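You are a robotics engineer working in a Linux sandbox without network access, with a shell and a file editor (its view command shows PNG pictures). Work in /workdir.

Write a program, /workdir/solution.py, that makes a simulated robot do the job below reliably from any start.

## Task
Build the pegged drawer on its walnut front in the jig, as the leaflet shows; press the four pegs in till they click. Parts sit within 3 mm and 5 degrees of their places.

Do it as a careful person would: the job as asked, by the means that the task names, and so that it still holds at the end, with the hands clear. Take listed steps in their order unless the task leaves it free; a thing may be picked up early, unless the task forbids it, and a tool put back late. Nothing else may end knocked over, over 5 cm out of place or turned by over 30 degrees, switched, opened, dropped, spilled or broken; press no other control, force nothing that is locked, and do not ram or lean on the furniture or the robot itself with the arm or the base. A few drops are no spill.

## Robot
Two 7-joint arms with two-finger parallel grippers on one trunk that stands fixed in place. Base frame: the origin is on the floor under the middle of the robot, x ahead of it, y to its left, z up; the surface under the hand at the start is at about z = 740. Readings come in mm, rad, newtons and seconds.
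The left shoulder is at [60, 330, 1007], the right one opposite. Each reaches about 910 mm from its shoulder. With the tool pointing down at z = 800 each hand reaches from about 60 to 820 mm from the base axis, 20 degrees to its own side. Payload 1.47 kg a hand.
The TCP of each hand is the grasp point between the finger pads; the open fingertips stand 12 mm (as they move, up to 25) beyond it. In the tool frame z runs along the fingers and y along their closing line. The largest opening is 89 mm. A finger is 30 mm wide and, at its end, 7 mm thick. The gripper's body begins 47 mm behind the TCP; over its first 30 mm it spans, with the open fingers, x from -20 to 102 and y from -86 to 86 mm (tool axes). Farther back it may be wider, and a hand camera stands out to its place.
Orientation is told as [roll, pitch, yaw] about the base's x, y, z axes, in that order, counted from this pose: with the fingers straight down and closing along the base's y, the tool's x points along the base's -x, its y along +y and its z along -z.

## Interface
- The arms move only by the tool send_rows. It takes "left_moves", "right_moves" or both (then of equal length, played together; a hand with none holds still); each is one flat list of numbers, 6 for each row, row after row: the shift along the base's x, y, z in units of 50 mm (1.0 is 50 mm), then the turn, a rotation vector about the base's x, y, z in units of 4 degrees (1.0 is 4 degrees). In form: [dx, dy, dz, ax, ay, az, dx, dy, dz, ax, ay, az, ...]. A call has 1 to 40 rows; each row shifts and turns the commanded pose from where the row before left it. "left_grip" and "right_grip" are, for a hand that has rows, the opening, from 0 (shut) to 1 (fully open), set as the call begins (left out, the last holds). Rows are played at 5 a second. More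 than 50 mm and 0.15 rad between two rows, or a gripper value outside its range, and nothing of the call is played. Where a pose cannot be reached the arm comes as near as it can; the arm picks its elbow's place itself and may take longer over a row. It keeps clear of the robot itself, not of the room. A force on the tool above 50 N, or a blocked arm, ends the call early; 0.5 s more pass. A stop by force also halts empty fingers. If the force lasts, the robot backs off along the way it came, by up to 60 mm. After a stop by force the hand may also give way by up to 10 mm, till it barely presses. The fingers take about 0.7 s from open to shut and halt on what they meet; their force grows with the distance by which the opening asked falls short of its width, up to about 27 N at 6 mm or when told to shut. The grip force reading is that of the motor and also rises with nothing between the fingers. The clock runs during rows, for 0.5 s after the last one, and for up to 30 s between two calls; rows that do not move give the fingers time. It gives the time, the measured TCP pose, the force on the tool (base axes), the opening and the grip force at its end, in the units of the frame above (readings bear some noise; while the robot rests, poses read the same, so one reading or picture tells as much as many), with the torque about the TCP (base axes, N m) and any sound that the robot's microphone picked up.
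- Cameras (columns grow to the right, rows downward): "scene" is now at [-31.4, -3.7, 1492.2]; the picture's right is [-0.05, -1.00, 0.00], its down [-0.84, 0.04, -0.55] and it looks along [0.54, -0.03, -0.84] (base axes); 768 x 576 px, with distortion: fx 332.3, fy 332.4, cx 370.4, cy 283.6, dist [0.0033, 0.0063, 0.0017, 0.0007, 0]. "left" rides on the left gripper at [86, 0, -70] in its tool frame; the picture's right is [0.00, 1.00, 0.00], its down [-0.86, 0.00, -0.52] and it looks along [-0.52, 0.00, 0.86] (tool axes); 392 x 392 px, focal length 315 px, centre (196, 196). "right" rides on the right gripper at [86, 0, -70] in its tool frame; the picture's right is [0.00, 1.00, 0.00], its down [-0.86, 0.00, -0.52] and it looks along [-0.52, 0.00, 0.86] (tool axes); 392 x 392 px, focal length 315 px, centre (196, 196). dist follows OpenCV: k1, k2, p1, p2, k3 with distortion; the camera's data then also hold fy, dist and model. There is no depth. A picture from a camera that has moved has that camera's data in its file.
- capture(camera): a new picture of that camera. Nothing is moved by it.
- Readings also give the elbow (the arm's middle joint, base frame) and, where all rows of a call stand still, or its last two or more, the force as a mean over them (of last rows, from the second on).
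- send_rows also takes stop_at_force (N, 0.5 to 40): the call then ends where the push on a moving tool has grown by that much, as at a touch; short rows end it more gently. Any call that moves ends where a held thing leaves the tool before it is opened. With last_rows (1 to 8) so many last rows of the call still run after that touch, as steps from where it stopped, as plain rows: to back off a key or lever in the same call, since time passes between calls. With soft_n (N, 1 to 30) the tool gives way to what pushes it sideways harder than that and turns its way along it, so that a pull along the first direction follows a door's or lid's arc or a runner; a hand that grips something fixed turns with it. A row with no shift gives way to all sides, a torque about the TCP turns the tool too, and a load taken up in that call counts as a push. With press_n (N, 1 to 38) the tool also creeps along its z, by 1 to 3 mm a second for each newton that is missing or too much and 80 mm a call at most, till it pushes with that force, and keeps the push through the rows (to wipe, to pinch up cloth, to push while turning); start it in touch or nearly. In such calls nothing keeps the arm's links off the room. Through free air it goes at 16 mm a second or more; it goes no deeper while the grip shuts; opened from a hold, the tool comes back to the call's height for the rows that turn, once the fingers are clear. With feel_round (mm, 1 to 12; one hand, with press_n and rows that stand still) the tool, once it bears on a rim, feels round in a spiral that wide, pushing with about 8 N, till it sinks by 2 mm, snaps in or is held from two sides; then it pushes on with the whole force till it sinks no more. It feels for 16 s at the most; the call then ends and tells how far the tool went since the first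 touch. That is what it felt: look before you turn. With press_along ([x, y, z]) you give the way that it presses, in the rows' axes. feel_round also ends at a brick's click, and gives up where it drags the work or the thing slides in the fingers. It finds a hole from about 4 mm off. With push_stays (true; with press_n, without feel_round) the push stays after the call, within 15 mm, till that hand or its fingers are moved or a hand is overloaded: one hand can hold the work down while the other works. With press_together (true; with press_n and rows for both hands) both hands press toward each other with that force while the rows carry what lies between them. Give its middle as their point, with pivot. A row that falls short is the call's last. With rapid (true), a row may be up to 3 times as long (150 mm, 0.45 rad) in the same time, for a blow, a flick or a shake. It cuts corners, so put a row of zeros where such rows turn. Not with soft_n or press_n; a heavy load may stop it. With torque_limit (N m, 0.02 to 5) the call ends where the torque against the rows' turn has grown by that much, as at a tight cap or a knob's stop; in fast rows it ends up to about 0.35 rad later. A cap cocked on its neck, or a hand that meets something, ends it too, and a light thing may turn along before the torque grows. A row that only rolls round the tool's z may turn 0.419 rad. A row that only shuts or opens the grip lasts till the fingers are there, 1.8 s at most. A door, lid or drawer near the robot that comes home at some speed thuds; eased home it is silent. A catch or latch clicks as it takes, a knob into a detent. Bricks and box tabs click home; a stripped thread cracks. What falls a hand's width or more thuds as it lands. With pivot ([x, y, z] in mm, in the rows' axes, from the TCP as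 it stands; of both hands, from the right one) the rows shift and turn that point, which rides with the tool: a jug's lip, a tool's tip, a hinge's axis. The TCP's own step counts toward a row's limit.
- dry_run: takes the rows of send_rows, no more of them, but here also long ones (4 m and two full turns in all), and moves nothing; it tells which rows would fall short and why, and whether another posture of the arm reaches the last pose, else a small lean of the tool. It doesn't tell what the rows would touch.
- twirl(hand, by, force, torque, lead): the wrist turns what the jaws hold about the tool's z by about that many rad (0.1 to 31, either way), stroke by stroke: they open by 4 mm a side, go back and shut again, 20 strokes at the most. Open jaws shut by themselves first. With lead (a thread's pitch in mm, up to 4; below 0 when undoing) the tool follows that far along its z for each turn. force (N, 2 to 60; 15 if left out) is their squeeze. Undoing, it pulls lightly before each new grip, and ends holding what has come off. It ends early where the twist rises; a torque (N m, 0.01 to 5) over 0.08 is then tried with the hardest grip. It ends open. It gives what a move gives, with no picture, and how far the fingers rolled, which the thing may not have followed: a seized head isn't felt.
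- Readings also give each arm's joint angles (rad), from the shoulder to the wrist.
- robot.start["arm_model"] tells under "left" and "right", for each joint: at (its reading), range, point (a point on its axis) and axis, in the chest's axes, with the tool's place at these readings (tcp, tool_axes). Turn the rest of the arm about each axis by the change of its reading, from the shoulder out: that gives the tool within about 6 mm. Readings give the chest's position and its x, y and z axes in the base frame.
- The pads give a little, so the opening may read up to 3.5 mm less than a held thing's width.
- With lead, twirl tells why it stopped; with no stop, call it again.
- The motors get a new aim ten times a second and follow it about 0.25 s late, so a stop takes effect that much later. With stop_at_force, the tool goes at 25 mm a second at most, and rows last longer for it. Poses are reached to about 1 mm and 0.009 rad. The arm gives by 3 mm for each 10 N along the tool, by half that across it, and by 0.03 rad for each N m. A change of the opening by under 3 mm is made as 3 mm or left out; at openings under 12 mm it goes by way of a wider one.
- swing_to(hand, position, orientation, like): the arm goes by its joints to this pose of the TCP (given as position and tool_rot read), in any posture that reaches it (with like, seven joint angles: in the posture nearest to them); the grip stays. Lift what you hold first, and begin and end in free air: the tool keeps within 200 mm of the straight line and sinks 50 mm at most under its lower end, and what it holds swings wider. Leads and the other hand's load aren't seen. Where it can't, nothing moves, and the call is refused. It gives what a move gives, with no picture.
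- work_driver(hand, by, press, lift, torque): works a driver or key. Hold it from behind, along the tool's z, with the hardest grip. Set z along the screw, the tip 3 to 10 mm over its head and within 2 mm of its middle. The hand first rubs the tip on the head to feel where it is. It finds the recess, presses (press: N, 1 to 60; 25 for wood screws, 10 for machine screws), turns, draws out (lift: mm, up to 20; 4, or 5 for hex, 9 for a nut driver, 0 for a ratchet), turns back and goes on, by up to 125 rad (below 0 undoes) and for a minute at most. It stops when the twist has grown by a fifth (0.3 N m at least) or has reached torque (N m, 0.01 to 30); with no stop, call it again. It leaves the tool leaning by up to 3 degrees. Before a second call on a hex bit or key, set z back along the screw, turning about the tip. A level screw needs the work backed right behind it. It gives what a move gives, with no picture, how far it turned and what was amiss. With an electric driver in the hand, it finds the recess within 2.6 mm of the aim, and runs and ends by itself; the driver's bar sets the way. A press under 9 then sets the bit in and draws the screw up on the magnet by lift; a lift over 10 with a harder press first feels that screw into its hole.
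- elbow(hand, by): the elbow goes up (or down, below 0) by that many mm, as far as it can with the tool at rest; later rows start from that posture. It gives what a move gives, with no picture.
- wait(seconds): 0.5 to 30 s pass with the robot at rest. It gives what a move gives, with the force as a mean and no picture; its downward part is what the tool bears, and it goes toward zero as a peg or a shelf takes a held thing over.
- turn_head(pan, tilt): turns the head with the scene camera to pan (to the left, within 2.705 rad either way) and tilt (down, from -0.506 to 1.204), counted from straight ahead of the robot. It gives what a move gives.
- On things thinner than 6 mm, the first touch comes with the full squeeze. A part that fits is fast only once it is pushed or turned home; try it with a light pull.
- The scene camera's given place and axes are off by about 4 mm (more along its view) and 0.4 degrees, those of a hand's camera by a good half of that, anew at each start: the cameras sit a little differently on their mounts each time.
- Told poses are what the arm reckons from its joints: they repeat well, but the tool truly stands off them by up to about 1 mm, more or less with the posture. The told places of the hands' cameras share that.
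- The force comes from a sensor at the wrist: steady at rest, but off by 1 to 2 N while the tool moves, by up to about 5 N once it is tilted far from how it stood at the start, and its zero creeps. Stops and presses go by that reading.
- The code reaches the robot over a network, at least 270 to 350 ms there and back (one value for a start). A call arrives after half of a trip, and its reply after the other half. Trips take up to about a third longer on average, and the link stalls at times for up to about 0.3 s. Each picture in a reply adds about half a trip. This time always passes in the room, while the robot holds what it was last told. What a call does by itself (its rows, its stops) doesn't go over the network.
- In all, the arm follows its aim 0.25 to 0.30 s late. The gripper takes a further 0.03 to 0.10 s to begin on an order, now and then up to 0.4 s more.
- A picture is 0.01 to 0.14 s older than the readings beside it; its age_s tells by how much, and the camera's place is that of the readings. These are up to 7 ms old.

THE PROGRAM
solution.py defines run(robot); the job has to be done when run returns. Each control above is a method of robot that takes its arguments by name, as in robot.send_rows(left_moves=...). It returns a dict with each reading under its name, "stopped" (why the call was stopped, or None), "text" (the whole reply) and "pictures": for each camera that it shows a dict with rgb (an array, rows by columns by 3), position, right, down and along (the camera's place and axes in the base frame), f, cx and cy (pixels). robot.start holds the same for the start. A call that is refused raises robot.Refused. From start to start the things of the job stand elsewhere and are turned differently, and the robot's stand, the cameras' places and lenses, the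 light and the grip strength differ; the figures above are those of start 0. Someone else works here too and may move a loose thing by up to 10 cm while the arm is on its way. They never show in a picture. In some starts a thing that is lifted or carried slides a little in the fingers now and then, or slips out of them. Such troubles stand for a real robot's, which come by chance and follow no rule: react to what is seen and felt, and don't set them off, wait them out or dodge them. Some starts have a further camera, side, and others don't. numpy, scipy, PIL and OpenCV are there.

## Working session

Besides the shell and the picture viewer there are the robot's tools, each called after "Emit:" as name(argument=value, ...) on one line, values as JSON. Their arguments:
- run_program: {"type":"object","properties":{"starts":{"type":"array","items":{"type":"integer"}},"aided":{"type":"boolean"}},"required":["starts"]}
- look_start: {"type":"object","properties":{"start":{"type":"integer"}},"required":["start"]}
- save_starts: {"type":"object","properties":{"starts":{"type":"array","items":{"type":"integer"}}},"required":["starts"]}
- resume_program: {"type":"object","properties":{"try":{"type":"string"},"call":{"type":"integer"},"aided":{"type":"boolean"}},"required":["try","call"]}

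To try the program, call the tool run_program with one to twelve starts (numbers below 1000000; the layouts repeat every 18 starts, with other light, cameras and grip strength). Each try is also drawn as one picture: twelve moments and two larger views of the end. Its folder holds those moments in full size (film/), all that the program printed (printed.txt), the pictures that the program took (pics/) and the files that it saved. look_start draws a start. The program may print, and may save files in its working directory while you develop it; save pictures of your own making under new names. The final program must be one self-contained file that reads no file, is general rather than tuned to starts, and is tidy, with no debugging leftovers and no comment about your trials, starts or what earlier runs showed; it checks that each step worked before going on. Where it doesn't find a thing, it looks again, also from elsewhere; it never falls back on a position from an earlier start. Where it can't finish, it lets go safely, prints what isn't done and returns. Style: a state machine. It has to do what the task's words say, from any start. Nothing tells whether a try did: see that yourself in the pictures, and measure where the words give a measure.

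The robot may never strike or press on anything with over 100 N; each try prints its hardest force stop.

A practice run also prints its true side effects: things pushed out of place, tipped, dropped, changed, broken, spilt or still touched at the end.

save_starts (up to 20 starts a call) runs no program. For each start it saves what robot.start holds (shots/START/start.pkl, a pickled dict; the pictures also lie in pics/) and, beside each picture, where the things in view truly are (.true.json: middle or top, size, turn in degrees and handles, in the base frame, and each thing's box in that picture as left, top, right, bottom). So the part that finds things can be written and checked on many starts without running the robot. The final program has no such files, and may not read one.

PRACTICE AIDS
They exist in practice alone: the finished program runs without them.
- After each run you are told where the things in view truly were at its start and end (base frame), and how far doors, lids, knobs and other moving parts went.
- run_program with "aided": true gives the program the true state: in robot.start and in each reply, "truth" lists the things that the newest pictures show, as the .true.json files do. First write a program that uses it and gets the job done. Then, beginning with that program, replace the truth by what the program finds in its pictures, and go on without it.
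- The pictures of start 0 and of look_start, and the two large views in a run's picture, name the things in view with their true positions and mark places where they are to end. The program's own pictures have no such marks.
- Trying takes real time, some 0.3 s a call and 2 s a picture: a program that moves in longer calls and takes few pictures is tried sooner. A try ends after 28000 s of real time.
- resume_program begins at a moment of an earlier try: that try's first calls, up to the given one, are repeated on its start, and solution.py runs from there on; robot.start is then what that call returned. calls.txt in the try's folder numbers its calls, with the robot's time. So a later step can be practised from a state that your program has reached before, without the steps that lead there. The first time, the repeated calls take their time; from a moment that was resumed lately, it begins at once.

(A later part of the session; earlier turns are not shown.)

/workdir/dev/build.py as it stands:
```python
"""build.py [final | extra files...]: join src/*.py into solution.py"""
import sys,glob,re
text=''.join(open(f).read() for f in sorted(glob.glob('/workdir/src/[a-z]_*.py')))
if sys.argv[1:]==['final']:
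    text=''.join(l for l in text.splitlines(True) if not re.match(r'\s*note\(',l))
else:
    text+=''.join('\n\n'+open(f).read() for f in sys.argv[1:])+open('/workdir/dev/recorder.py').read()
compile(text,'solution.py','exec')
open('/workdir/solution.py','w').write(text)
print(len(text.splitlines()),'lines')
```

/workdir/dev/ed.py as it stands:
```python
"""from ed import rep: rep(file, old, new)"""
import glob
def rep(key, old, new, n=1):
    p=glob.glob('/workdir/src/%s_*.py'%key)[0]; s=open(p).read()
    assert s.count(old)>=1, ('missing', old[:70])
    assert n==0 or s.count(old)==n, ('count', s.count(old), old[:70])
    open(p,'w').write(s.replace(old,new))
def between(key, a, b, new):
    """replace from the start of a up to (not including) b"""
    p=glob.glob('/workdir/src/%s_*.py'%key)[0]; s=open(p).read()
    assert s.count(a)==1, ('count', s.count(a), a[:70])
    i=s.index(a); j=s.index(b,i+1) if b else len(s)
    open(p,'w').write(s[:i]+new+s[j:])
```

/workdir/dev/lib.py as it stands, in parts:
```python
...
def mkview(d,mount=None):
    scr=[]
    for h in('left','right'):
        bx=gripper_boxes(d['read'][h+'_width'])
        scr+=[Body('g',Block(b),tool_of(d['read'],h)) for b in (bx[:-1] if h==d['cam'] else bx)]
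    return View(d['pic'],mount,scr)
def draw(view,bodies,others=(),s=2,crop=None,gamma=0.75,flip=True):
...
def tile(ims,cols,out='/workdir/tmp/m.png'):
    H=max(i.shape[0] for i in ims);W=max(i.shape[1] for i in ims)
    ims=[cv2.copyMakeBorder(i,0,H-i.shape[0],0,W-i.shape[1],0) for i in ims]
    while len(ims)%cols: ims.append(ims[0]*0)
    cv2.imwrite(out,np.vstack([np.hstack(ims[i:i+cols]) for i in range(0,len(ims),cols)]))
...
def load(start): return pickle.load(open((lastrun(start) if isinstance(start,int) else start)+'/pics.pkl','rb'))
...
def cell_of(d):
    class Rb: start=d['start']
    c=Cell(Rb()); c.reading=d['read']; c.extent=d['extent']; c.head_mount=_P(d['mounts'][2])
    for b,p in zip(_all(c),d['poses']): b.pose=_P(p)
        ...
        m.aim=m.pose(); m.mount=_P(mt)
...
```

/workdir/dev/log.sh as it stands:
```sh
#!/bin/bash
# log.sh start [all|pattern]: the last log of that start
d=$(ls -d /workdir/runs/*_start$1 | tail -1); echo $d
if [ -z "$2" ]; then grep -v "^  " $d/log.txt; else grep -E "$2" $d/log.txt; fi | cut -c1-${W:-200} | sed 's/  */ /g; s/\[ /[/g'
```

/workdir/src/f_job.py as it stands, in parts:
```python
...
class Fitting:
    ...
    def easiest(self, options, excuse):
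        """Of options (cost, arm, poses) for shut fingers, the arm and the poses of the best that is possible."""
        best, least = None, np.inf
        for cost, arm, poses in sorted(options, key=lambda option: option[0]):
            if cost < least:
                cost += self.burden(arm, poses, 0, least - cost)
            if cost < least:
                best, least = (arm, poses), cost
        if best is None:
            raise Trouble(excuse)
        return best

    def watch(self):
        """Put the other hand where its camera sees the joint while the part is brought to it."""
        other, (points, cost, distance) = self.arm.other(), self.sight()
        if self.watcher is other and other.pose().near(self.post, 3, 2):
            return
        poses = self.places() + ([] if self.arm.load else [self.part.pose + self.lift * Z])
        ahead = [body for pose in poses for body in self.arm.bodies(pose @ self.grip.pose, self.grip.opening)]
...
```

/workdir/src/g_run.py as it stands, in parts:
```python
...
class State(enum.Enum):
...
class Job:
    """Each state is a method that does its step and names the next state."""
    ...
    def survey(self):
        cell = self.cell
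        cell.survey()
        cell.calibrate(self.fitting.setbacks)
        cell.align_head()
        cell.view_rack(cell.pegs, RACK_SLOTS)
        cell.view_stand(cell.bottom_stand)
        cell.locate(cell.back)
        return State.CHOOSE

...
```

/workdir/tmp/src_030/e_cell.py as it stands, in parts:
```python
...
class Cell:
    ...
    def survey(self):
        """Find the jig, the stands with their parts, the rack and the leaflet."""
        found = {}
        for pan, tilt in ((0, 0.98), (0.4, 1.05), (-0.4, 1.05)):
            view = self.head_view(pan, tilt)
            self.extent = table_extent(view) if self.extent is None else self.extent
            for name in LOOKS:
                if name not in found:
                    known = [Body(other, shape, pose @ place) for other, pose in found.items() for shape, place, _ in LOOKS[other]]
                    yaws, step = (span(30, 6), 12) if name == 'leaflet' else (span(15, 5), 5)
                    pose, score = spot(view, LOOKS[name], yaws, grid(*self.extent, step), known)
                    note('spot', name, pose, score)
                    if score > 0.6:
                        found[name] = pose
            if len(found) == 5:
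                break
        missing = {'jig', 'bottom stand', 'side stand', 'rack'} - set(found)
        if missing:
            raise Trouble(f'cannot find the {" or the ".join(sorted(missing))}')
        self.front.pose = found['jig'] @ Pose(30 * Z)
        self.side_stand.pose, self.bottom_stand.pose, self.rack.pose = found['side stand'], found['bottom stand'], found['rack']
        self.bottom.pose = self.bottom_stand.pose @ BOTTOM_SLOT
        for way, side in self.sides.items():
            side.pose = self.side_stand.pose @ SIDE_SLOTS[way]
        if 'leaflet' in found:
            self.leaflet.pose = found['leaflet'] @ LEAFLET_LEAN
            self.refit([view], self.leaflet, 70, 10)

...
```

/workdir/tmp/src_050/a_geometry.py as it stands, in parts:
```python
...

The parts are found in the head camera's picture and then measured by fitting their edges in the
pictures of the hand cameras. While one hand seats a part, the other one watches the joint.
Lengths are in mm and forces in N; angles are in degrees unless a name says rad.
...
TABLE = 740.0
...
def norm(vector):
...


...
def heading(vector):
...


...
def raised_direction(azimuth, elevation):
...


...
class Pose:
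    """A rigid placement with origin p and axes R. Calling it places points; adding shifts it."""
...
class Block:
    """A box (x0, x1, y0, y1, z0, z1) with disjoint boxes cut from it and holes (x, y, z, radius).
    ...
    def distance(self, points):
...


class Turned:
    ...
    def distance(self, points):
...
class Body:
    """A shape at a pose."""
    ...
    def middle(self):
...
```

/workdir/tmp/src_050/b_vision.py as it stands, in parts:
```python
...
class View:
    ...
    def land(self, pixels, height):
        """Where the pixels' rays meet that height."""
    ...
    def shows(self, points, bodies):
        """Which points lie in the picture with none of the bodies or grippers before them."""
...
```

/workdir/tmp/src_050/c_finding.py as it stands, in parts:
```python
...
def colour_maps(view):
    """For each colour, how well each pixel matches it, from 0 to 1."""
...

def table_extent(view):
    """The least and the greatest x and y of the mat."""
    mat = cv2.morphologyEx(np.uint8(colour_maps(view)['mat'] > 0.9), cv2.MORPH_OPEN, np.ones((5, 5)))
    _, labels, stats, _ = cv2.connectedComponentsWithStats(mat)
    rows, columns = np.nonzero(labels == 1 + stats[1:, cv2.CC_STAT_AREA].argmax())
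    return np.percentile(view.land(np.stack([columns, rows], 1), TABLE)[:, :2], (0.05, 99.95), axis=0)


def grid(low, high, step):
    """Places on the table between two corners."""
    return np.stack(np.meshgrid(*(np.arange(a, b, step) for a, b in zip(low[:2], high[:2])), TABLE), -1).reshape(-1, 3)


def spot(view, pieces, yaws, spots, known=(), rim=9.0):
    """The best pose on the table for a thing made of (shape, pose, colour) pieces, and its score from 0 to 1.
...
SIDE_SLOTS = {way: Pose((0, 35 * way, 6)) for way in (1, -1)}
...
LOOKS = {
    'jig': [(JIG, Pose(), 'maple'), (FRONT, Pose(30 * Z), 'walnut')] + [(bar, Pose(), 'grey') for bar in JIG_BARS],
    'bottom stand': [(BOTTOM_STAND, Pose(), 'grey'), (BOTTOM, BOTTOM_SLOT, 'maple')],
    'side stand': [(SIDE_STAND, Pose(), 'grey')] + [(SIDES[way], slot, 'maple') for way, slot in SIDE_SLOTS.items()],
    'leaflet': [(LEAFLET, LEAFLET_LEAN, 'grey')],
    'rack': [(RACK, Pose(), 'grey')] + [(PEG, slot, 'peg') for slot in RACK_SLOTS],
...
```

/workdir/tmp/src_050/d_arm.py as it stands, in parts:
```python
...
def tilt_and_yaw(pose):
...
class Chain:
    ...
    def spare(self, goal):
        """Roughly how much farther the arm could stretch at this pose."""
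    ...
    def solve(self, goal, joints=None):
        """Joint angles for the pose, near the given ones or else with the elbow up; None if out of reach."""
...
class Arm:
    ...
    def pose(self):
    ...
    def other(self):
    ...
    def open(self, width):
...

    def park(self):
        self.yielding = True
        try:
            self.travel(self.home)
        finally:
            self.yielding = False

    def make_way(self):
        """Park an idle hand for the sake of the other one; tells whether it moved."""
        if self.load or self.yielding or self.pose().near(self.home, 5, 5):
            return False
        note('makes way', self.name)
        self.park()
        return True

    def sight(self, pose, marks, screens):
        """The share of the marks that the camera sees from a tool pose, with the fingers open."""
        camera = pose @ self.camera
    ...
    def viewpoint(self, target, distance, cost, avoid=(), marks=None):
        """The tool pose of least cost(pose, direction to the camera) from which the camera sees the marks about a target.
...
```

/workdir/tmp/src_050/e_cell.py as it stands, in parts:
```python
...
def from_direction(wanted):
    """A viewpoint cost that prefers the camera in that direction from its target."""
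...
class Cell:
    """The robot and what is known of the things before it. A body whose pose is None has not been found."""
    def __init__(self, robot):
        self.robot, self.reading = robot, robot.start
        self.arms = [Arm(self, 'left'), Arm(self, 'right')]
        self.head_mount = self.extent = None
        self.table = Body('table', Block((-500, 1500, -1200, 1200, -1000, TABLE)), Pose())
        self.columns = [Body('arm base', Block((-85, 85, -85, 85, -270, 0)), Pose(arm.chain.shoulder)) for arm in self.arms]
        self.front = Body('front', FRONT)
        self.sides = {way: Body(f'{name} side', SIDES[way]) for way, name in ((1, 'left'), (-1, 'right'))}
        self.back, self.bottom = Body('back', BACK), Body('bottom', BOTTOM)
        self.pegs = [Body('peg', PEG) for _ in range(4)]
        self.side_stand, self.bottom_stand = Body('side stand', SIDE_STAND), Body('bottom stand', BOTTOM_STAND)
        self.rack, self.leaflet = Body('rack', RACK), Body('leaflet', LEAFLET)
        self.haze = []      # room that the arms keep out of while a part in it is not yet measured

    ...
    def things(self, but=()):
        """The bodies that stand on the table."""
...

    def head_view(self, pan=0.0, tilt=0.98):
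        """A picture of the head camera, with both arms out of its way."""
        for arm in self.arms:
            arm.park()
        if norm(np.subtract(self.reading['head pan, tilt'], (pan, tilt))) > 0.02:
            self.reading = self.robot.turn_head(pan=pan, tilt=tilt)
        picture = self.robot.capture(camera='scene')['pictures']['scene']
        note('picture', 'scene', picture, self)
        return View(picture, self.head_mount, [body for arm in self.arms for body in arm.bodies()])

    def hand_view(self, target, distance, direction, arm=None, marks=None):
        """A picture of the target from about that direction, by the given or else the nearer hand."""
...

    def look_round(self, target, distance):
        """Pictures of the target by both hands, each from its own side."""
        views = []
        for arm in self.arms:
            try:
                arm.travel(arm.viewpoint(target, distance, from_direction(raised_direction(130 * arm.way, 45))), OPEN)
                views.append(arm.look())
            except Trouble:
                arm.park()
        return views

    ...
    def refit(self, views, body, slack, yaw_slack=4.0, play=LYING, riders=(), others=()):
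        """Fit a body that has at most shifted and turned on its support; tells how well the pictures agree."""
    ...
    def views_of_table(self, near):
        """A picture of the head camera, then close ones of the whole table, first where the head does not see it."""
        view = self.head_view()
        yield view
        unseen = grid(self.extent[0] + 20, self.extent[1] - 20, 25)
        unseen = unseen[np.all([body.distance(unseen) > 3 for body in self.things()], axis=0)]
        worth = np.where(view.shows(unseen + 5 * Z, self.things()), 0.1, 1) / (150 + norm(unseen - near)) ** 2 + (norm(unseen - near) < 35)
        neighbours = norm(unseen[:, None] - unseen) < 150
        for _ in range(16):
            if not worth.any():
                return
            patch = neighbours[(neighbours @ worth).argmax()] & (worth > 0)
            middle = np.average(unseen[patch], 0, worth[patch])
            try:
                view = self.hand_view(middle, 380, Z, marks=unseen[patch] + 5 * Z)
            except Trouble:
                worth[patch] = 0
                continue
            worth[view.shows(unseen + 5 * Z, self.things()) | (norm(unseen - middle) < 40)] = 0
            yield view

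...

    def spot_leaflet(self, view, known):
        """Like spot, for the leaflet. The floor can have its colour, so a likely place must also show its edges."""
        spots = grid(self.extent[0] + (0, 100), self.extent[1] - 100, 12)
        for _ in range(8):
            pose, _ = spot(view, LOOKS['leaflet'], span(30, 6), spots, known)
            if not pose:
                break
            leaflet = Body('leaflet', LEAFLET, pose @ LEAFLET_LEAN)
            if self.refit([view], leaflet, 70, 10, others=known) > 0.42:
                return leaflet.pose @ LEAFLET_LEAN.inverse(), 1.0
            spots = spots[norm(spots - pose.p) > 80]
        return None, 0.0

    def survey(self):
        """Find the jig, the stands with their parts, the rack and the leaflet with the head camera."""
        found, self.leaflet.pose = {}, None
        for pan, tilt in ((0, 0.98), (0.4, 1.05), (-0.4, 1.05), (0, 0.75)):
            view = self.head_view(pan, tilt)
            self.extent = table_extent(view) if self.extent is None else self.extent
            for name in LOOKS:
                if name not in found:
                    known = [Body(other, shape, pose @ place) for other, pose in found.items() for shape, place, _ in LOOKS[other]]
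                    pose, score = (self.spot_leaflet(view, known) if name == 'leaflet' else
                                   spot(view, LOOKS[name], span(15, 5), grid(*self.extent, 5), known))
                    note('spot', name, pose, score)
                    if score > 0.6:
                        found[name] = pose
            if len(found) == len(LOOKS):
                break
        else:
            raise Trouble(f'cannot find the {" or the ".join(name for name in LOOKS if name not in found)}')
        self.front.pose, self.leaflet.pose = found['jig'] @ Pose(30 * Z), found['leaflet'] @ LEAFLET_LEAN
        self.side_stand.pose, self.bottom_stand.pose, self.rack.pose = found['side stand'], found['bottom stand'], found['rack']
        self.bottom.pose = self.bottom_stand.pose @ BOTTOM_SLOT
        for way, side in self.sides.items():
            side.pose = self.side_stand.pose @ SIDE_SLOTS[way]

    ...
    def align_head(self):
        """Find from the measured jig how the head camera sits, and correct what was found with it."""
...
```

Emit:
save_starts(starts=[2060,2061,2062,2063,2064,2065,2066,2067,2068,2069,2070,2071,2072,2073,2074,2075,2076,2077,2078,2079])

```text
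shots/2060: start.pkl, pics/000_scene.true.json, pics/000_right.true.json, pics/000_left.true.json
shots/2061: start.pkl, pics/000_scene.true.json, pics/000_right.true.json, pics/000_left.true.json
shots/2062: start.pkl, pics/000_scene.true.json, pics/000_right.true.json, pics/000_left.true.json
shots/2063: start.pkl, pics/000_scene.true.json, pics/000_right.true.json, pics/000_left.true.json
shots/2064: start.pkl, pics/000_scene.true.json, pics/000_right.true.json, pics/000_left.true.json
shots/2065: start.pkl, pics/000_scene.true.json, pics/000_right.true.json, pics/000_left.true.json
shots/2066: start.pkl, pics/000_scene.true.json, pics/000_right.true.json, pics/000_left.true.json
shots/2067: start.pkl, pics/000_scene.true.json, pics/000_right.true.json, pics/000_left.true.json
shots/2068: start.pkl, pics/000_scene.true.json, pics/000_right.true.json, pics/000_left.true.json
shots/2069: start.pkl, pics/000_scene.true.json, pics/000_right.true.json, pics/000_left.true.json
shots/2070: start.pkl, pics/000_scene.true.json, pics/000_right.true.json, pics/000_left.true.json
shots/2071: start.pkl, pics/000_scene.true.json, pics/000_right.true.json, pics/000_left.true.json
shots/2072: start.pkl, pics/000_scene.true.json, pics/000_right.true.json, pics/000_left.true.json
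shots/2073: start.pkl, pics/000_scene.true.json, pics/000_right.true.json, pics/000_left.true.json
shots/2074: start.pkl, pics/000_scene.true.json, pics/000_right.true.json, pics/000_left.true.json
shots/2075: start.pkl, pics/000_scene.true.json, pics/000_right.true.json, pics/000_left.true.json
shots/2076: start.pkl, pics/000_scene.true.json, pics/000_right.true.json, pics/000_left.true.json
shots/2077: start.pkl, pics/000_scene.true.json, pics/000_right.true.json, pics/000_left.true.json
shots/2078: start.pkl, pics/000_scene.true.json, pics/000_right.true.json, pics/000_left.true.json
shots/2079: start.pkl, pics/000_scene.true.json, pics/000_right.true.json, pics/000_left.true.json
```

```bash
cd /workdir; cat > tmp/t_kinds.py <<'E'
import pickle,glob,numpy as np
n=0
for f in sorted(glob.glob('/workdir/shots/*/start.pkl'),key=lambda f:int(f.split('/')[-2])):
    t=pickle.load(open(f,'rb')); n+=1; p=t['pictures']
    if 'head pan, tilt' not in t or 'side' in p or p['scene']['rgb'].shape!=(576,768,3) or p['left']['rgb'].shape!=(392,392,3):
        k=int(f.split('/')[-2])
        print(k,k%18,'head' in ' '.join(t),[(c,np.round(p[c]['position']).tolist(),p[c]['f'],p[c]['rgb'].shape[:2]) for c in p if c in('scene','side')],t['left_position'],t['right_position'])
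print(n)
E
python3 tmp/t_kinds.py
```

```text
180 0 False [('scene', [1963.0, -940.0, 2331.0], 230.5, (576, 768)), ('side', [-4038.0, -13886.0, 2331.0], 151.0, (360, 472))] [459.6, 357.5, 1064.8] [390.2, -33.4, 1073.0]
2010 12 True [('scene', [-24.0, -3.0, 1501.0], 352.4, (576, 768)), ('side', [1140.0, 274.0, 2316.0], 163.1, (360, 472))] [408.9, 323.8, 1092.5] [384.9, -74.6, 1100.6]
2019 3 False [('scene', [1217.0, 201.0, 2318.0], 262.8, (576, 768)), ('side', [-1431.0, 2302.0, 2319.0], 151.0, (360, 472))] [448.6, 328.8, 1063.1] [386.9, -59.9, 1049.4]
2040 6 True [('scene', [-34.0, -0.0, 1490.0], 301.8, (576, 768)), ('side', [2274.0, -1485.0, 2321.0], 151.0, (360, 472))] [445.1, 460.7, 1042.3] [389.2, 42.8, 1083.0]
113
```

```bash
cd /workdir; cat > tmp/t_var.py <<'E'
import pickle,glob,json,numpy as np
R={}
def add(k,v): R.setdefault(k,[]).append(np.ravel(v))
for f in glob.glob('/workdir/shots/*/start.pkl'):
    t=pickle.load(open(f,'rb')); p=t['pictures']
    add('chest',t['chest position']); add('axes',t['chest axes'][0])
    add('Lpos',t['left_position']); add('Rpos',t['right_position']); add('Lrot',t['left_tool_rot']); add('width',[t['left_width'],t['right_width']])
    add('handf',[p['left']['f'],p['right']['f'],p['left']['cx'], 'dist' in p['left']])
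    add('camoff',p['left']['position']-t['left_position'])
    add('shoulder',t['arm_model']['left']['point'][0])
    if 'head pan, tilt' in t: add('head',[*t['head pan, tilt'],p['scene']['f'],*p['scene']['position']])
    for j in glob.glob(f.replace('start.pkl','pics/*.true.json')):
        d=json.load(open(j)); d=d if isinstance(d,list) else d.get('things',d)
        for th in d:
            if 'front' in th['name']: add('front',th['middle'])
            if 'leaflet' in th['name']: add('leaflet',th['middle'])
for k,v in R.items(): print(k,len(v),np.round(np.min(v,0),3),np.round(np.max(v,0),3))
E
python3 tmp/t_var.py; cat dev/recorder.py; python3 - <<'E'
import cv2,numpy as np
ims=[cv2.imread(f'/workdir/shots/{s}/pics/000_{c}.png') for s in (180,2019) for c in ('left','right')]
sc=cv2.imread('/workdir/shots/2019/pics/000_scene.png'); sc=cv2.resize(sc,(523,392))
cv2.imwrite('/workdir/tmp/m.png',np.hstack(ims+[sc]))
E
```

```text
import pickle as _pk, time as _tm
_LOG = {'pics': [], 't0': _tm.process_time()}
np.set_printoptions(precision=2, suppress=True, linewidth=200)
def _f(a):
    if isinstance(a, Pose): return str(np.r_[a.p, turn_of(a.R)])
    if isinstance(a, (float, np.floating)): return '%.2f' % a
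    return str(a)
def show(p): return np.r_[p.p, turn_of(p.R)]
def _all(c): return [c.front, c.side_stand, c.bottom_stand, c.rack, c.leaflet, *c.parts()]
def _p(x): return x and (x.p, x.R)
def _state(cell):
    return dict(read={k: v for k, v in cell.reading.items() if k not in ('pictures', 'text', 'arm_model')}, start=cell.robot.start, extent=cell.extent,
        poses=[_p(b.pose) for b in _all(cell)], mounts=[_p(m.mount) for m in cell.arms] + [_p(cell.head_mount)],
        load=[(_all(cell).index(m.load), _p(m.grasp), m.load_width) if m.load else None for m in cell.arms])
def note(kind, *a):
    if kind == 'picture':
        cam, pic, cell = a
        _LOG['pics'].append(dict(cam=cam, pic=pic, **_state(cell)))
        _LOG.setdefault('lines', []).append('  pic %d %s t=%.0f' % (len(_LOG['pics']) - 1, cam, cell.reading['clock']))
    elif kind == 'fitted':
        cell, views = a
        for v in views:
            for d in _LOG['pics'][-6:]:
                if np.array_equal(d['pic']['rgb'][200], v.image[200]): d.update(poses=_state(cell)['poses'], slack=v.slack)
    elif kind == 'mask': pass
    elif kind == 'stuck':
        arm, goal = a
        _LOG.setdefault('stuck', []).append(dict(arm=arm.name, goal=(goal.p, goal.R), **_state(arm.cell)))
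        _LOG.setdefault('lines', []).append('stuck %s %s' % (arm.name, _f(goal)))
    elif kind in ('send', 'swing'):
        arm, st = a; r = arm.cell.reading; p = arm.pose(); tilt, yaw = tilt_and_yaw(p); _LOG['calls'] = _LOG.get('calls', 0) + 1
        _LOG.setdefault('lines', []).append('  %s %s t=%.1f p=%s tilt=%s yaw=%.1f F=%s w=%.1f q=%s %s %s' % (kind, arm.name[0], r['clock'], np.round(p.p, 1), np.round(tilt[:2], 1), yaw, arm.read('wrist_force'), arm.read('width'), np.round(arm.joints(), 1), (st or '')[:90], r.get('heard') or ''))
    else:
        _LOG.setdefault('lines', []).append(kind + ' ' + ' '.join(_f(x) for x in a))
_run = run
def run(robot):
    try: _run(robot)
    finally:
        _pk.dump(_LOG['pics'], open('pics.pkl', 'wb'))
        _pk.dump(_LOG.get('stuck', []), open('stuck.pkl', 'wb'))
        open('log.txt', 'w').write('\n'.join(_LOG.get('lines', [])) + '\n')
        print('cpu %.0f s, %d pictures, %d moves' % (_tm.process_time() - _LOG['t0'], len(_LOG['pics']), _LOG.get('calls', 0)))Traceback (most recent call last):
  File "/workdir/tmp/t_var.py", line 15, in <module>
    if 'front' in th['name']: add('front',th['middle'])
                                          ~~^^^^^^^^^^
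KeyError: 'middle'
```

View /workdir/tmp/m.png

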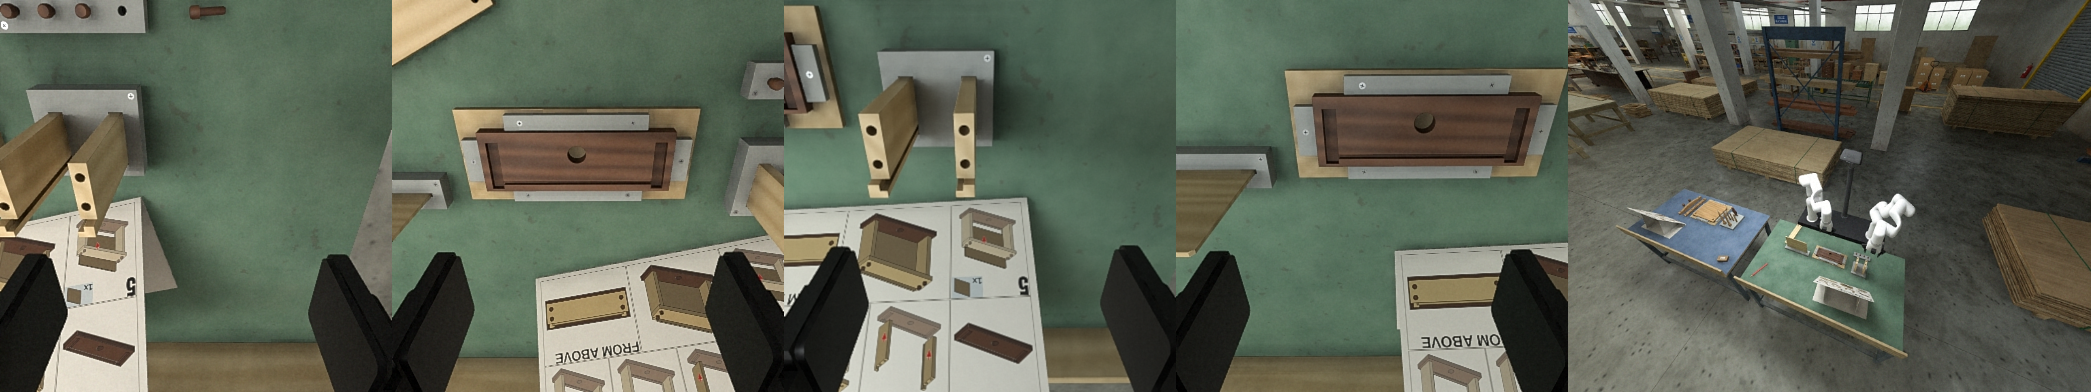

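```bash
cd /workdir; sed -i "s/th\['middle'\]/th.get('middle') or th.get('middle_mm') or list(th.values())[1]/g" tmp/t_var.py; python3 tmp/t_var.py; python3 - <<'E'
import sys
sys.path.insert(0,'/workdir/dev')
from ed import *
between('c', 'def table_extent(view):', 'def grid(', '''def table_extent(views):
    """The least and the greatest x and y of the mat."""
    points = []
    for view in views:
        mat = cv2.morphologyEx(np.uint8(colour_maps(view)['mat'] > 0.9), cv2.MORPH_OPEN, np.ones((5, 5)))
        _, labels, stats, _ = cv2.connectedComponentsWithStats(mat)
        rows, columns = np.nonzero(labels == 1 + stats[1:, cv2.CC_STAT_AREA].argmax())
        points.append(view.land(np.stack([columns, rows], 1), TABLE)[:, :2])
    return np.percentile(np.vstack(points), (0.05, 99.95), axis=0)


''')
rep('c', '''    return best


SIDE_SLOTS''', '''    return best


def best_spot(views, *search):
    return max((spot(view, *search) for view in views), key=lambda result: result[1])


SIDE_SLOTS''', 1)
rep('e', '''        self.head_mount = self.extent = None
''', '''        self.has_head = 'head pan, tilt' in robot.start     # else the scene camera hangs somewhere in the room
        self.head_mount = self.extent = None
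''', 1)
rep('e', '''    def look_round(self, target, distance):''', '''    def overviews(self):
        """Sets of pictures that show the whole table: by the head camera, then by the hands from above all that stands there."""
        for pan, tilt in ((0, 0.98), (0.4, 1.05), (-0.4, 1.05), (0, 0.75)) if self.has_head else ():
            yield [self.head_view(pan, tilt)]
        for ahead, elevation, asides in ((440, 65, (150, 450)), (600, 50, (60, 330))):
            self.haze, views = [Body('haze', Block((200, 1500, -1200, 1200, TABLE, TABLE + 270)), Pose())], []
            try:
                for arm in self.arms:
                    arm.other().park()
                    views += [self.hand_view(np.array([ahead, arm.way * aside, TABLE]), 620, raised_direction(180, elevation), arm)
                              for aside in asides]
                    arm.park()
            finally:
                self.haze = []
            yield views

    def look_round(self, target, distance):''', 1)
rep('e', '''        """A picture of the head camera, then close ones of the whole table, first where the head does not see it."""
        view = self.head_view()
        yield view
        unseen = grid(self.extent[0] + 20, self.extent[1] - 20, 25)
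        unseen = unseen[np.all([body.distance(unseen) > 3 for body in self.things()], axis=0)]
        worth = np.where(view.shows(unseen + 5 * Z, self.things()), 0.1, 1) / (150 + norm(unseen - near)) ** 2 + (norm(unseen - near) < 35)
''', '''        """Any head camera's picture, then close ones of the whole table, first where the head does not see it."""
        unseen = grid(self.extent[0] + 20, self.extent[1] - 20, 25)
        unseen = unseen[np.all([body.distance(unseen) > 3 for body in self.things()], axis=0)]
        worth = 1 / (150 + norm(unseen - near)) ** 2
        if self.has_head:
            view = self.head_view()
            yield view
            worth[view.shows(unseen + 5 * Z, self.things())] /= 10
        worth += norm(unseen - near) < 35
''', 1)
rep('e', "def spot_leaflet(self, view, known):", "def spot_leaflet(self, views, known):", 1)
rep('e', "pose, _ = spot(view, LOOKS['leaflet'],", "pose, _ = best_spot(views, LOOKS['leaflet'],", 1)
rep('e', "if self.refit([view], leaflet, 70, 10, others=known) > 0.42:", "if self.refit(views, leaflet, 70, 10, others=known) > 0.42:", 1)
rep('e', '''the rack and the leaflet with the head camera."""
        found, self.leaflet.pose = {}, None
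        for pan, tilt in ((0, 0.98), (0.4, 1.05), (-0.4, 1.05), (0, 0.75)):
            view = self.head_view(pan, tilt)
            self.extent = table_extent(view) if self.extent is None else self.extent
''', '''the rack and the leaflet."""
        found, self.leaflet.pose = {}, None
        for views in self.overviews():
            self.extent = table_extent(views) if self.extent is None else self.extent
''', 1)
rep('e', '''(self.spot_leaflet(view, known) if name == 'leaflet' else
                                   spot(view, LOOKS[name],''', '''(self.spot_leaflet(views, known) if name == 'leaflet' else
                                   best_spot(views, LOOKS[name],''', 1)
rep('e', "self.extent = table_extent(view)\n        for body in", "self.extent = table_extent([view])\n        for body in", 1)
rep('g', "        cell.align_head()\n", "        if cell.has_head:\n            cell.align_head()\n", 1)
rep('a', "The parts are found in the head camera's picture and then measured by fitting their edges in the\npictures of the hand cameras.", "The parts are found by their colours in wide pictures and then measured by fitting their edges in close\npictures of the hand cameras.", 1)
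E
cat > dev/x_survey.py <<'E'
_init = Cell.__init__
def _headless(self, robot):
    _init(self, robot); self.has_head = False
Cell.__init__ = _headless
def _choose(self):
    c = self.cell
    print('extent', np.round(c.extent).tolist())
    for b in (c.front, c.side_stand, c.bottom_stand, c.rack, c.leaflet, c.back): print(b.name, np.round(b.middle()), round(heading(b.pose.R[:, 0]), 1))
    return State.END
Job.choose = _choose
Job.PATIENCE = 1
E
python3 dev/build.py dev/x_survey.py; cat dev/lib.py | head -60
```

```text
chest 113 [-2.0000e-01 -2.0000e-01  1.0068e+03] [3.0000e-01 3.0000e-01 1.0073e+03]
axes 113 [ 1. -0.  0.] [1. 0. 0.]
Lpos 113 [186.6  58.  992.2] [ 531.   710.4 1101.3]
Rpos 113 [ 355.7 -324.1  990.9] [ 568.8   83.5 1100.6]
Lrot 113 [-0.005 -0.004 -0.005] [0.003 0.003 0.004]
width 113 [88.7 88.7] [88.9 88.9]
handf 113 [315.4 315.4 196.    0. ] [315.4 315.4 196.    0. ]
camoff 113 [-87.   -1.1  70.1] [-84.5   1.3  71.1]
shoulder 113 [ 60. 330.   0.] [ 60. 330.   0.]
head 111 [-4.0100e-01  6.7200e-01  2.9040e+02 -3.5600e+01 -3.0300e+01  1.4883e+03] [ 1.2700e-01  1.0510e+00  4.1140e+02 -1.5700e+01  9.7000e+00  1.5178e+03]
front 343 [ 430. -200.  761.] [580. 100. 761.]
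leaflet 242 [622. -51. 873.] [832. 298. 873.]
2524 lines
import sys,pickle,glob,json,os
exec(''.join(open(f).read() for f in sorted(glob.glob('/workdir/src/[a-z]_*.py'))))
np.set_printoptions(precision=2,suppress=True,linewidth=170)
def tool_of(read,h): return Pose(read[h+'_position'],Rotation.from_euler('xyz',read[h+'_tool_rot']).as_matrix()@np.diag([-1.,1,-1]))
def mkview(d,mount=None):
    scr=[]
    for h in('left','right'):
        bx=gripper_boxes(d['read'][h+'_width'])
        scr+=[Body('g',Block(b),tool_of(d['read'],h)) for b in (bx[:-1] if h==d['cam'] else bx)]
    return View(d['pic'],mount,scr)
def draw(view,bodies,others=(),s=2,crop=None,gamma=0.75,flip=True):
    im=(255*(view.image[:,:,::-1]/255)**gamma).astype(np.uint8)
    im=cv2.resize(im,None,fx=s,fy=s,interpolation=cv2.INTER_CUBIC)
    for b in bodies:
        P,T=outline(view,b,list(bodies)+list(others))
        if not len(P): continue
        n,o,c=edge_offsets(view,P,T,1.5)
        for q,oo in zip(view.project(P),o):
            col=(255,0,0) if np.isnan(oo) else (0,255,0) if abs(oo)<0.5 else (0,0,255)
            cv2.circle(im,tuple(np.round(((q+0.5)*s-0.5)*16).astype(int)),10,col,-1,cv2.LINE_AA,4)
    if crop is not None:
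        c,h=crop; c=(view.project(c)*s).astype(int); im=cv2.getRectSubPix(im,(2*h,2*h),tuple(map(float,c)))
    return im[::-1,::-1].copy() if flip and view.size[0]==392 else im
def tile(ims,cols,out='/workdir/tmp/m.png'):
    H=max(i.shape[0] for i in ims);W=max(i.shape[1] for i in ims)
    ims=[cv2.copyMakeBorder(i,0,H-i.shape[0],0,W-i.shape[1],0) for i in ims]
    while len(ims)%cols: ims.append(ims[0]*0)
    cv2.imwrite(out,np.vstack([np.hstack(ims[i:i+cols]) for i in range(0,len(ims),cols)]))
def show(p): return np.r_[p.p,turn_of(p.R)]
def edge_stats(views,body,others=(),minn=12):
    """mean offset of each straight edge, as mm along the two axes across it (least squares over the views)"""
    acc={}
    for view in views:
        P,T=outline(view,body,others)
        if not len(P): continue
        n,o,c=edge_offsets(view,P,T,2)
        L=body.pose.local(P); Tl=T@body.pose.R
        pull=np.stack([((view.project(P+0.5*a)-view.project(P-0.5*a))*n).sum(1) for a in body.pose.R.T],1)
        for l,t,oo,g in zip(L,Tl,o,pull):
            k=np.argmax(abs(t))
            if abs(t[k])<0.9999 or np.isnan(oo): continue
            key=('xyz'[k],)+tuple(float(round(l[j],1)) for j in range(3) if j!=k)
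            acc.setdefault(key,[]).append((np.delete(g,k),oo))
    for key,v in sorted(acc.items()):
        if len(v)<minn: continue
        A=np.array([a for a,_ in v]);b=np.array([a for _,a in v]); w=np.ones(len(b))
        for _ in range(4):
            x=np.linalg.solve(A.T*w@A+np.eye(2)*0.05*len(b),A.T*w@b); w=1/(1+((b-A@x)/0.4)**2)
        print(key,len(v),x,'rms %.2f'%np.median(abs(b-A@x)))
def note(*a):
    if a[0]=='mask': a[1].mask=a[2]
SH={'front':FRONT,'left side':SIDES[1],'right side':SIDES[-1],'back':BACK,'bottom':BOTTOM,'peg':PEG,'side stand':SIDE_STAND,'bottom stand':BOTTOM_STAND,'rack':RACK,'leaflet':LEAFLET}
def lastrun(start): return sorted(glob.glob('/workdir/runs/*_start%d'%start))[-1]
def load(start): return pickle.load(open((lastrun(start) if isinstance(start,int) else start)+'/pics.pkl','rb'))
def _all(c): return [c.front, c.side_stand, c.bottom_stand, c.rack, c.leaflet, *c.parts()]
def _P(x): return x and Pose(*x)
def cell_of(d):
    class Rb: start=d['start']
    c=Cell(Rb()); c.reading=d['read']; c.extent=d['extent']; c.head_mount=_P(d['mounts'][2])
    for b,p in zip(_all(c),d['poses']): b.pose=_P(p)
```

```bash
cd /workdir; python3 - <<'E'
import sys
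sys.path.insert(0,'/workdir/dev')
from ed import *
rep('e', '''            self.haze, views = [Body('haze', Block((200, 1500, -1200, 1200, TABLE, TABLE + 270)), Pose())], []
            try:
                for arm in self.arms:
                    arm.other().park()
                    views +=''', '''            self.park()
            self.haze, views = [Body('haze', Block((200, 1500, -1200, 1200, TABLE, TABLE + 270)), Pose())], []
            try:
                for arm in self.arms:
                    views +=''', 1)
rep('e', '''    def head_view(self, pan=0.0, tilt=0.98):
        """A picture of the head camera, with both arms out of its way."""
        for arm in self.arms:
            arm.park()
''', '''    def park(self):
        for arm in self.arms:
            arm.park()

    def head_view(self, pan=0.0, tilt=0.98):
        """A picture of the head camera, with both arms out of its way."""
        self.park()
''', 1)
E
python3 dev/build.py dev/x_survey.py
```

```text
2527 lines
```

Emit:
run_program(starts=[180,2019,14], aided=true)

```text
start 180: the program ran to its end; ended at 8 s after 2 calls; force stops 0; side effects: none; picture: runs/056_start180/film.png
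truly, at the start (base frame, mm): left maple side middle [515.0, 265.0, 832.0], turned -90.0 degrees; right maple side middle [515.0, 195.0, 831.0], turned -90.0 degrees; housed maple back middle [328.0, -257.0, 748.0], turned -65.0 degrees; sliding plywood bottom middle [528.0, -360.0, 835.0], turned -90.0 degrees; button peg middle [381.0, 370.0, 745.0], turned 164.0 degrees; button peg middle [380.0, 248.0, 763.0], turned -90.0 degrees; button peg middle [380.0, 212.0, 763.0], turned -90.0 degrees; button peg middle [380.0, 176.0, 763.0], turned -90.0 degrees; grooved drawer front middle [480.0, -50.0, 761.0], turned -90.0 degrees
truly, at the end (base frame, mm): left maple side middle [515.0, 265.0, 832.0], turned -90.0 degrees; right maple side middle [515.0, 195.0, 831.0], turned -90.0 degrees; housed maple back middle [328.0, -257.0, 748.0], turned -65.0 degrees; sliding plywood bottom middle [528.0, -360.0, 835.0], turned -90.0 degrees; button peg middle [381.0, 370.0, 745.0], turned 164.0 degrees; button peg middle [380.0, 248.0, 763.0], turned -90.0 degrees; button peg middle [380.0, 212.0, 763.0], turned -90.0 degrees; button peg middle [380.0, 176.0, 763.0], turned -90.0 degrees
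survey: neither hand can get a view
survey: neither hand can get a view
Not done: right side, left side, back, peg, peg, peg, peg, bottom.
cpu 4 s, 0 pictures, 2 moves

start 2019: the program ran to its end; ended at 10 s after 4 calls; force stops 0; side effects: none; picture: runs/056_start2019/film.png
truly, at the start (base frame, mm): left maple side middle [465.0, 315.0, 832.0], turned -90.0 degrees; right maple side middle [465.0, 245.0, 831.0], turned -90.0 degrees; housed maple back middle [330.0, -425.0, 748.0], turned -5.0 degrees; sliding plywood bottom middle [478.0, -310.0, 835.0], turned -90.0 degrees; grooved drawer front middle [430.0, 0.0, 761.0], turned -90.0 degrees; leaflet middle [712.0, 189.0, 873.0], turned -87.0 degrees
truly, at the end (base frame, mm): left maple side middle [465.0, 315.0, 832.0], turned -90.0 degrees; right maple side middle [465.0, 245.0, 831.0], turned -90.0 degrees; housed maple back middle [330.0, -425.0, 748.0], turned -5.0 degrees; sliding plywood bottom middle [478.0, -310.0, 835.0], turned -90.0 degrees
survey: neither hand can get a view
survey: neither hand can get a view
Not done: right side, left side, back, peg, peg, peg, peg, bottom.
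cpu 4 s, 0 pictures, 3 moves

start 14: the program ran to its end; ended at 10 s after 4 calls; force stops 0; side effects: none; picture: runs/056_start14/film.png
truly, at the start (base frame, mm): left maple side middle [615.0, 115.0, 832.0], turned -90.0 degrees; right maple side middle [615.0, 45.0, 831.0], turned -90.0 degrees; housed maple back middle [484.0, -586.0, 748.0], turned -27.0 degrees; sliding plywood bottom middle [628.0, -510.0, 835.0], turned -90.0 degrees; button peg middle [470.0, 172.0, 745.0], turned 90.0 degrees; button peg middle [480.0, 98.0, 763.0], turned -90.0 degrees; button peg middle [480.0, 62.0, 763.0], turned -90.0 degrees; button peg middle [480.0, 26.0, 763.0], turned -90.0 degrees; grooved drawer front middle [580.0, -200.0, 761.0], turned -90.0 degrees
truly, at the end (base frame, mm): left maple side middle [615.0, 115.0, 832.0], turned -90.0 degrees; right maple side middle [615.0, 45.0, 831.0], turned -90.0 degrees; housed maple back middle [484.0, -586.0, 748.0], turned -27.0 degrees; sliding plywood bottom middle [628.0, -510.0, 835.0], turned -90.0 degrees; button peg middle [470.0, 172.0, 745.0], turned 90.0 degrees; button peg middle [480.0, 98.0, 763.0], turned -90.0 degrees; button peg middle [480.0, 62.0, 763.0], turned -90.0 degrees; button peg middle [480.0, 26.0, 763.0], turned -90.0 degrees
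survey: neither hand can get a view
survey: neither hand can get a view
Not done: right side, left side, back, peg, peg, peg, peg, bottom.
cpu 4 s, 0 pictures, 3 moves
```

```bash
cd /workdir; cat > tmp/t_over.py <<'E'
import sys; sys.path.insert(0,'/workdir/dev')
from lib import *
class Rb: start=pickle.load(open('/workdir/shots/180/start.pkl','rb'))
c=Cell(Rb()); c.reading=dict(c.reading)
for low in (TABLE,0):
  c.haze=[Body('haze', Block((200, 1500, -1200, 1200, low, TABLE + 270)), Pose())]
  for arm in c.arms:
    o=arm.other(); c.reading[o.name+'_position']=o.home.p; c.reading[o.name+'_joint angles']=o.chain.solve(o.home)
    for ahead, elevation, asides in ((440, 65, (150, 450)), (600, 50, (60, 330))):
        for a in asides:
            try:
                p=arm.viewpoint(np.array([ahead,arm.way*a,TABLE]),620,from_direction(raised_direction(180,elevation)))
                print(low,arm.name,ahead,a,p.p,*tilt_and_yaw(p),(p@arm.camera).p,round(arm.chain.spare(p)),arm.chain.solve(p))
            except Trouble as t: print(low,t)
E
OMP_NUM_THREADS=1 python3 tmp/t_over.py
```

```text
740.0 the left hand cannot get a view
740.0 the left hand cannot get a view
740.0 the left hand cannot get a view
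740.0 the left hand cannot get a view
740.0 the right hand cannot get a view
740.0 the right hand cannot get a view
740.0 the right hand cannot get a view
740.0 the right hand cannot get a view
0 left 440 150 [ 259.34  149.74 1232.2 ] [ 0. -0.  0.] 0.0 [ 173.44  150.51 1303.2 ] 139 [ 0.73 -0.52 -0.    1.74 -0.    1.93 -2.41]
0 left 440 450 [ 259.34  449.74 1232.2 ] [ 0. -0.  0.] 0.0 [ 173.44  450.51 1303.2 ] 151 [-0.54 -0.63 -0.    1.8  -0.    1.97  2.6 ]
0 left 600 60 [ 298.11   59.74 1168.67] [ -0. -15.   0.] -2.4265496655911755e-31 [ 196.76   60.51 1215.02] 189 [ 0.99 -0.48  0.    1.97 -0.22  1.51 -2.15]
0 left 600 330 [ 308.72  267.97 1171.51] [ -0. -15.   0.] 20.0 [ 212.12  239.31 1219.13] 246 [ 0.32 -0.88  0.    2.21 -0.08  1.56 -2.48]
0 right 440 150 [ 258.54 -148.86 1232.05] [ 0. -0.  0.] 0.0 [ 173.28 -149.14 1303.12] 139 [ 0.74 -0.52  0.    1.74  0.    1.93 -2.4 ]
0 right 440 450 [ 258.54 -448.86 1232.05] [ 0. -0.  0.] 0.0 [ 173.28 -449.14 1303.12] 152 [-0.54 -0.63  0.    1.8  -0.    1.97  2.6 ]
0 right 600 60 [ 297.37  -58.86 1168.32] [ -0. -15.   0.] -2.4265496655911755e-31 [ 196.63  -59.14 1214.9 ] 189 [ 1.   -0.48  0.    1.97 -0.22  1.51 -2.15]
0 right 600 330 [ 307.57 -391.   1171.05] [ -0. -15.   0.] 20.0 [ 211.88 -420.41 1218.99] 247 [-0.32 -0.89 -0.    2.21  0.08  1.56  2.48]
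```

```bash
cd /workdir; python3 - <<'E'
import sys
sys.path.insert(0,'/workdir/dev')
from ed import *
rep('e', "Block((200, 1500, -1200, 1200, TABLE, TABLE + 270))", "Block((200, 1500, -1200, 1200, 0, TABLE + 270))", 1)
E
python3 dev/build.py dev/x_survey.py
```

```text
2527 lines
```

Emit:
run_program(starts=[180,2019,14], aided=true)

```text
start 180: the program ran to its end; ended at 189 s after 77 calls; force stops 0; side effects: none; picture: runs/057_start180/film.png
truly, at the start (base frame, mm): left maple side middle [515.0, 265.0, 832.0], turned -90.0 degrees; right maple side middle [515.0, 195.0, 831.0], turned -90.0 degrees; housed maple back middle [328.0, -257.0, 748.0], turned -65.0 degrees; sliding plywood bottom middle [528.0, -360.0, 835.0], turned -90.0 degrees; button peg middle [381.0, 370.0, 745.0], turned 164.0 degrees; button peg middle [380.0, 248.0, 763.0], turned -90.0 degrees; button peg middle [380.0, 212.0, 763.0], turned -90.0 degrees; button peg middle [380.0, 176.0, 763.0], turned -90.0 degrees; grooved drawer front middle [480.0, -50.0, 761.0], turned -90.0 degrees
truly, at the end (base frame, mm): left maple side middle [515.0, 265.0, 832.0], turned -90.0 degrees; right maple side middle [515.0, 195.0, 831.0], turned -90.0 degrees; housed maple back middle [328.0, -257.0, 748.0], turned -65.0 degrees; sliding plywood bottom middle [528.0, -360.0, 835.0], turned -90.0 degrees; button peg middle [381.0, 370.0, 745.0], turned 164.0 degrees; button peg middle [380.0, 248.0, 763.0], turned -90.0 degrees; button peg middle [380.0, 212.0, 763.0], turned -90.0 degrees; button peg middle [380.0, 176.0, 763.0], turned -90.0 degrees; grooved drawer front middle [480.0, -50.0, 761.0], turned -90.0 degrees; leaflet middle [756.0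, 98.0, 873.0], turned -76.0 degrees
extent [[247.0, -708.0], [954.0, 609.0]]
front [481. -49. 762.] 0.0
side stand [511. 232. 755.] 0.0
bottom stand [ 529. -361.  755.] 0.0
rack [380. 231. 752.] 0.1
leaflet [740.  97. 872.] 13.6
back [ 329. -257.  748.] 25.3
cpu 48 s, 17 pictures, 39 moves

start 2019: the program ran to its end; ended at 213 s after 84 calls; force stops 0; side effects: none; picture: runs/057_start2019/film.png
truly, at the start (base frame, mm): left maple side middle [465.0, 315.0, 832.0], turned -90.0 degrees; right maple side middle [465.0, 245.0, 831.0], turned -90.0 degrees; housed maple back middle [330.0, -425.0, 748.0], turned -5.0 degrees; sliding plywood bottom middle [478.0, -310.0, 835.0], turned -90.0 degrees; grooved drawer front middle [430.0, 0.0, 761.0], turned -90.0 degrees; leaflet middle [712.0, 189.0, 873.0], turned -87.0 degrees
truly, at the end (base frame, mm): left maple side middle [465.0, 315.0, 832.0], turned -90.0 degrees; right maple side middle [465.0, 245.0, 831.0], turned -90.0 degrees; housed maple back middle [330.0, -425.0, 748.0], turned -5.0 degrees; sliding plywood bottom middle [478.0, -310.0, 835.0], turned -90.0 degrees; button peg middle [330.0, 226.0, 763.0], turned -90.0 degrees; grooved drawer front middle [430.0, 0.0, 761.0], turned -90.0 degrees
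extent [[195.0, -663.0], [904.0, 660.0]]
front [430.   0. 761.] 0.0
side stand [459. 286. 755.] 5.0
bottom stand [ 478. -310.  755.] -0.0
rack [329. 280. 752.] 0.0
leaflet [692. 192. 872.] 3.6
back [ 330. -426.  748.] 84.8
cpu 51 s, 18 pictures, 42 moves

start 14: the program ran to its end; ended at 205 s after 91 calls; force stops 0; side effects: none; picture: runs/057_start14/film.png
truly, at the start (base frame, mm): left maple side middle [615.0, 115.0, 832.0], turned -90.0 degrees; right maple side middle [615.0, 45.0, 831.0], turned -90.0 degrees; housed maple back middle [484.0, -586.0, 748.0], turned -27.0 degrees; sliding plywood bottom middle [628.0, -510.0, 835.0], turned -90.0 degrees; button peg middle [470.0, 172.0, 745.0], turned 90.0 degrees; button peg middle [480.0, 98.0, 763.0], turned -90.0 degrees; button peg middle [480.0, 62.0, 763.0], turned -90.0 degrees; button peg middle [480.0, 26.0, 763.0], turned -90.0 degrees; grooved drawer front middle [580.0, -200.0, 761.0], turned -90.0 degrees
truly, at the end (base frame, mm): left maple side middle [615.0, 115.0, 832.0], turned -90.0 degrees; right maple side middle [615.0, 45.0, 831.0], turned -90.0 degrees; housed maple back middle [484.0, -586.0, 748.0], turned -27.0 degrees; sliding plywood bottom middle [628.0, -510.0, 835.0], turned -90.0 degrees; button peg middle [470.0, 172.0, 745.0], turned 90.0 degrees; button peg middle [480.0, 98.0, 763.0], turned -90.0 degrees; button peg middle [480.0, 62.0, 763.0], turned -90.0 degrees; button peg middle [480.0, 26.0, 763.0], turned -90.0 degrees; grooved drawer front middle [580.0, -200.0, 761.0], turned -90.0 degrees
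extent [[350.0, -860.0], [1065.0, 466.0]]
front [ 580. -200.  761.] 0.0
side stand [614.  85. 755.] 0.0
bottom stand [ 628. -510.  755.] 0.0
rack [479.  80. 752.] -0.1
leaflet [871. -77. 871.] -9.2
back [ 485. -586.  747.] 63.0
cpu 50 s, 18 pictures, 47 moves
```

```bash
cd /workdir; for s in 180 2019 14; do W=110 dev/log.sh $s '^spot|refit leaflet|blob|TROUBLE'; done; W=110 dev/log.sh 162 'refit leaflet' | tail -1; cat > tmp/t_ov2.py <<'E'
import sys; sys.path.insert(0,'/workdir/dev')
from lib import *
ims=[]
for s in (180,14):
    D=load(s); c=cell_of(D[-1])
    for k in (1,0,2,3):
        ims.append(draw(mkview(D[k]),[c.front,c.side_stand,c.bottom_stand,c.rack,c.leaflet],c.things(),s=1))
tile(ims,4)
E
OMP_NUM_THREADS=1 python3 tmp/t_ov2.py
```

```text
/workdir/runs/057_start180
spot jig [482.48 -53.22 740. 0. 0. 0. ] 0.82
spot bottom stand [527.48 -358.22 740. 0. 0. 0. ] 0.91
spot side stand [517.48 231.78 740. 0. 0. 0. ] 0.96
refit leaflet [663.77 77.64 740.88 -3.86 29.79 13.39] 0.98 367
spot leaflet [663.77 77.64 740.88 -0.26 -0.07 13.78] 1.00
spot rack [382.48 231.78 740. 0. 0. 0. ] 0.88
blob back [329.32 -262.2 740. ]
/workdir/runs/057_start2019
spot jig [429.82 1.88 740. 0. 0. 0. ] 0.82
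spot bottom stand [479.82 -313.12 740. 0. 0. 0. ] 0.91
spot side stand [464.82 286.88 740. 0. 0. 5. ] 0.94
refit leaflet [613.68 186.7 740.35 -0.93 30.01 3.53] 0.96 412
spot leaflet [613.68 186.7 740.35 0.01 0.02 3.61] 1.00
spot rack [329.82 281.88 740. 0. 0. 0. ] 0.89
blob back [326.88 -429.38 740.11]
/workdir/runs/057_start14
spot jig [585.33 -199.92 740. 0. 0. 0. ] 0.82
spot bottom stand [640.33 -509.92 740. 0. 0. 0. ] 0.84
spot side stand [620.33 85.08 740. 0. 0. 0. ] 0.92
refit leaflet [794.2 -64.65 739.88 2.45 29.94 -9.02] 0.87 335
spot leaflet [794.2 -64.65 739.88 0.03 0.01 -9.24] 1.00
spot rack [485.33 85.08 740. 0. 0. 0. ] 0.87
blob back [474.73 -584.74 740. ]
refit leaflet [663.5 75.45 739.53 -3.66 29.8 13.63] 0.74 210
```

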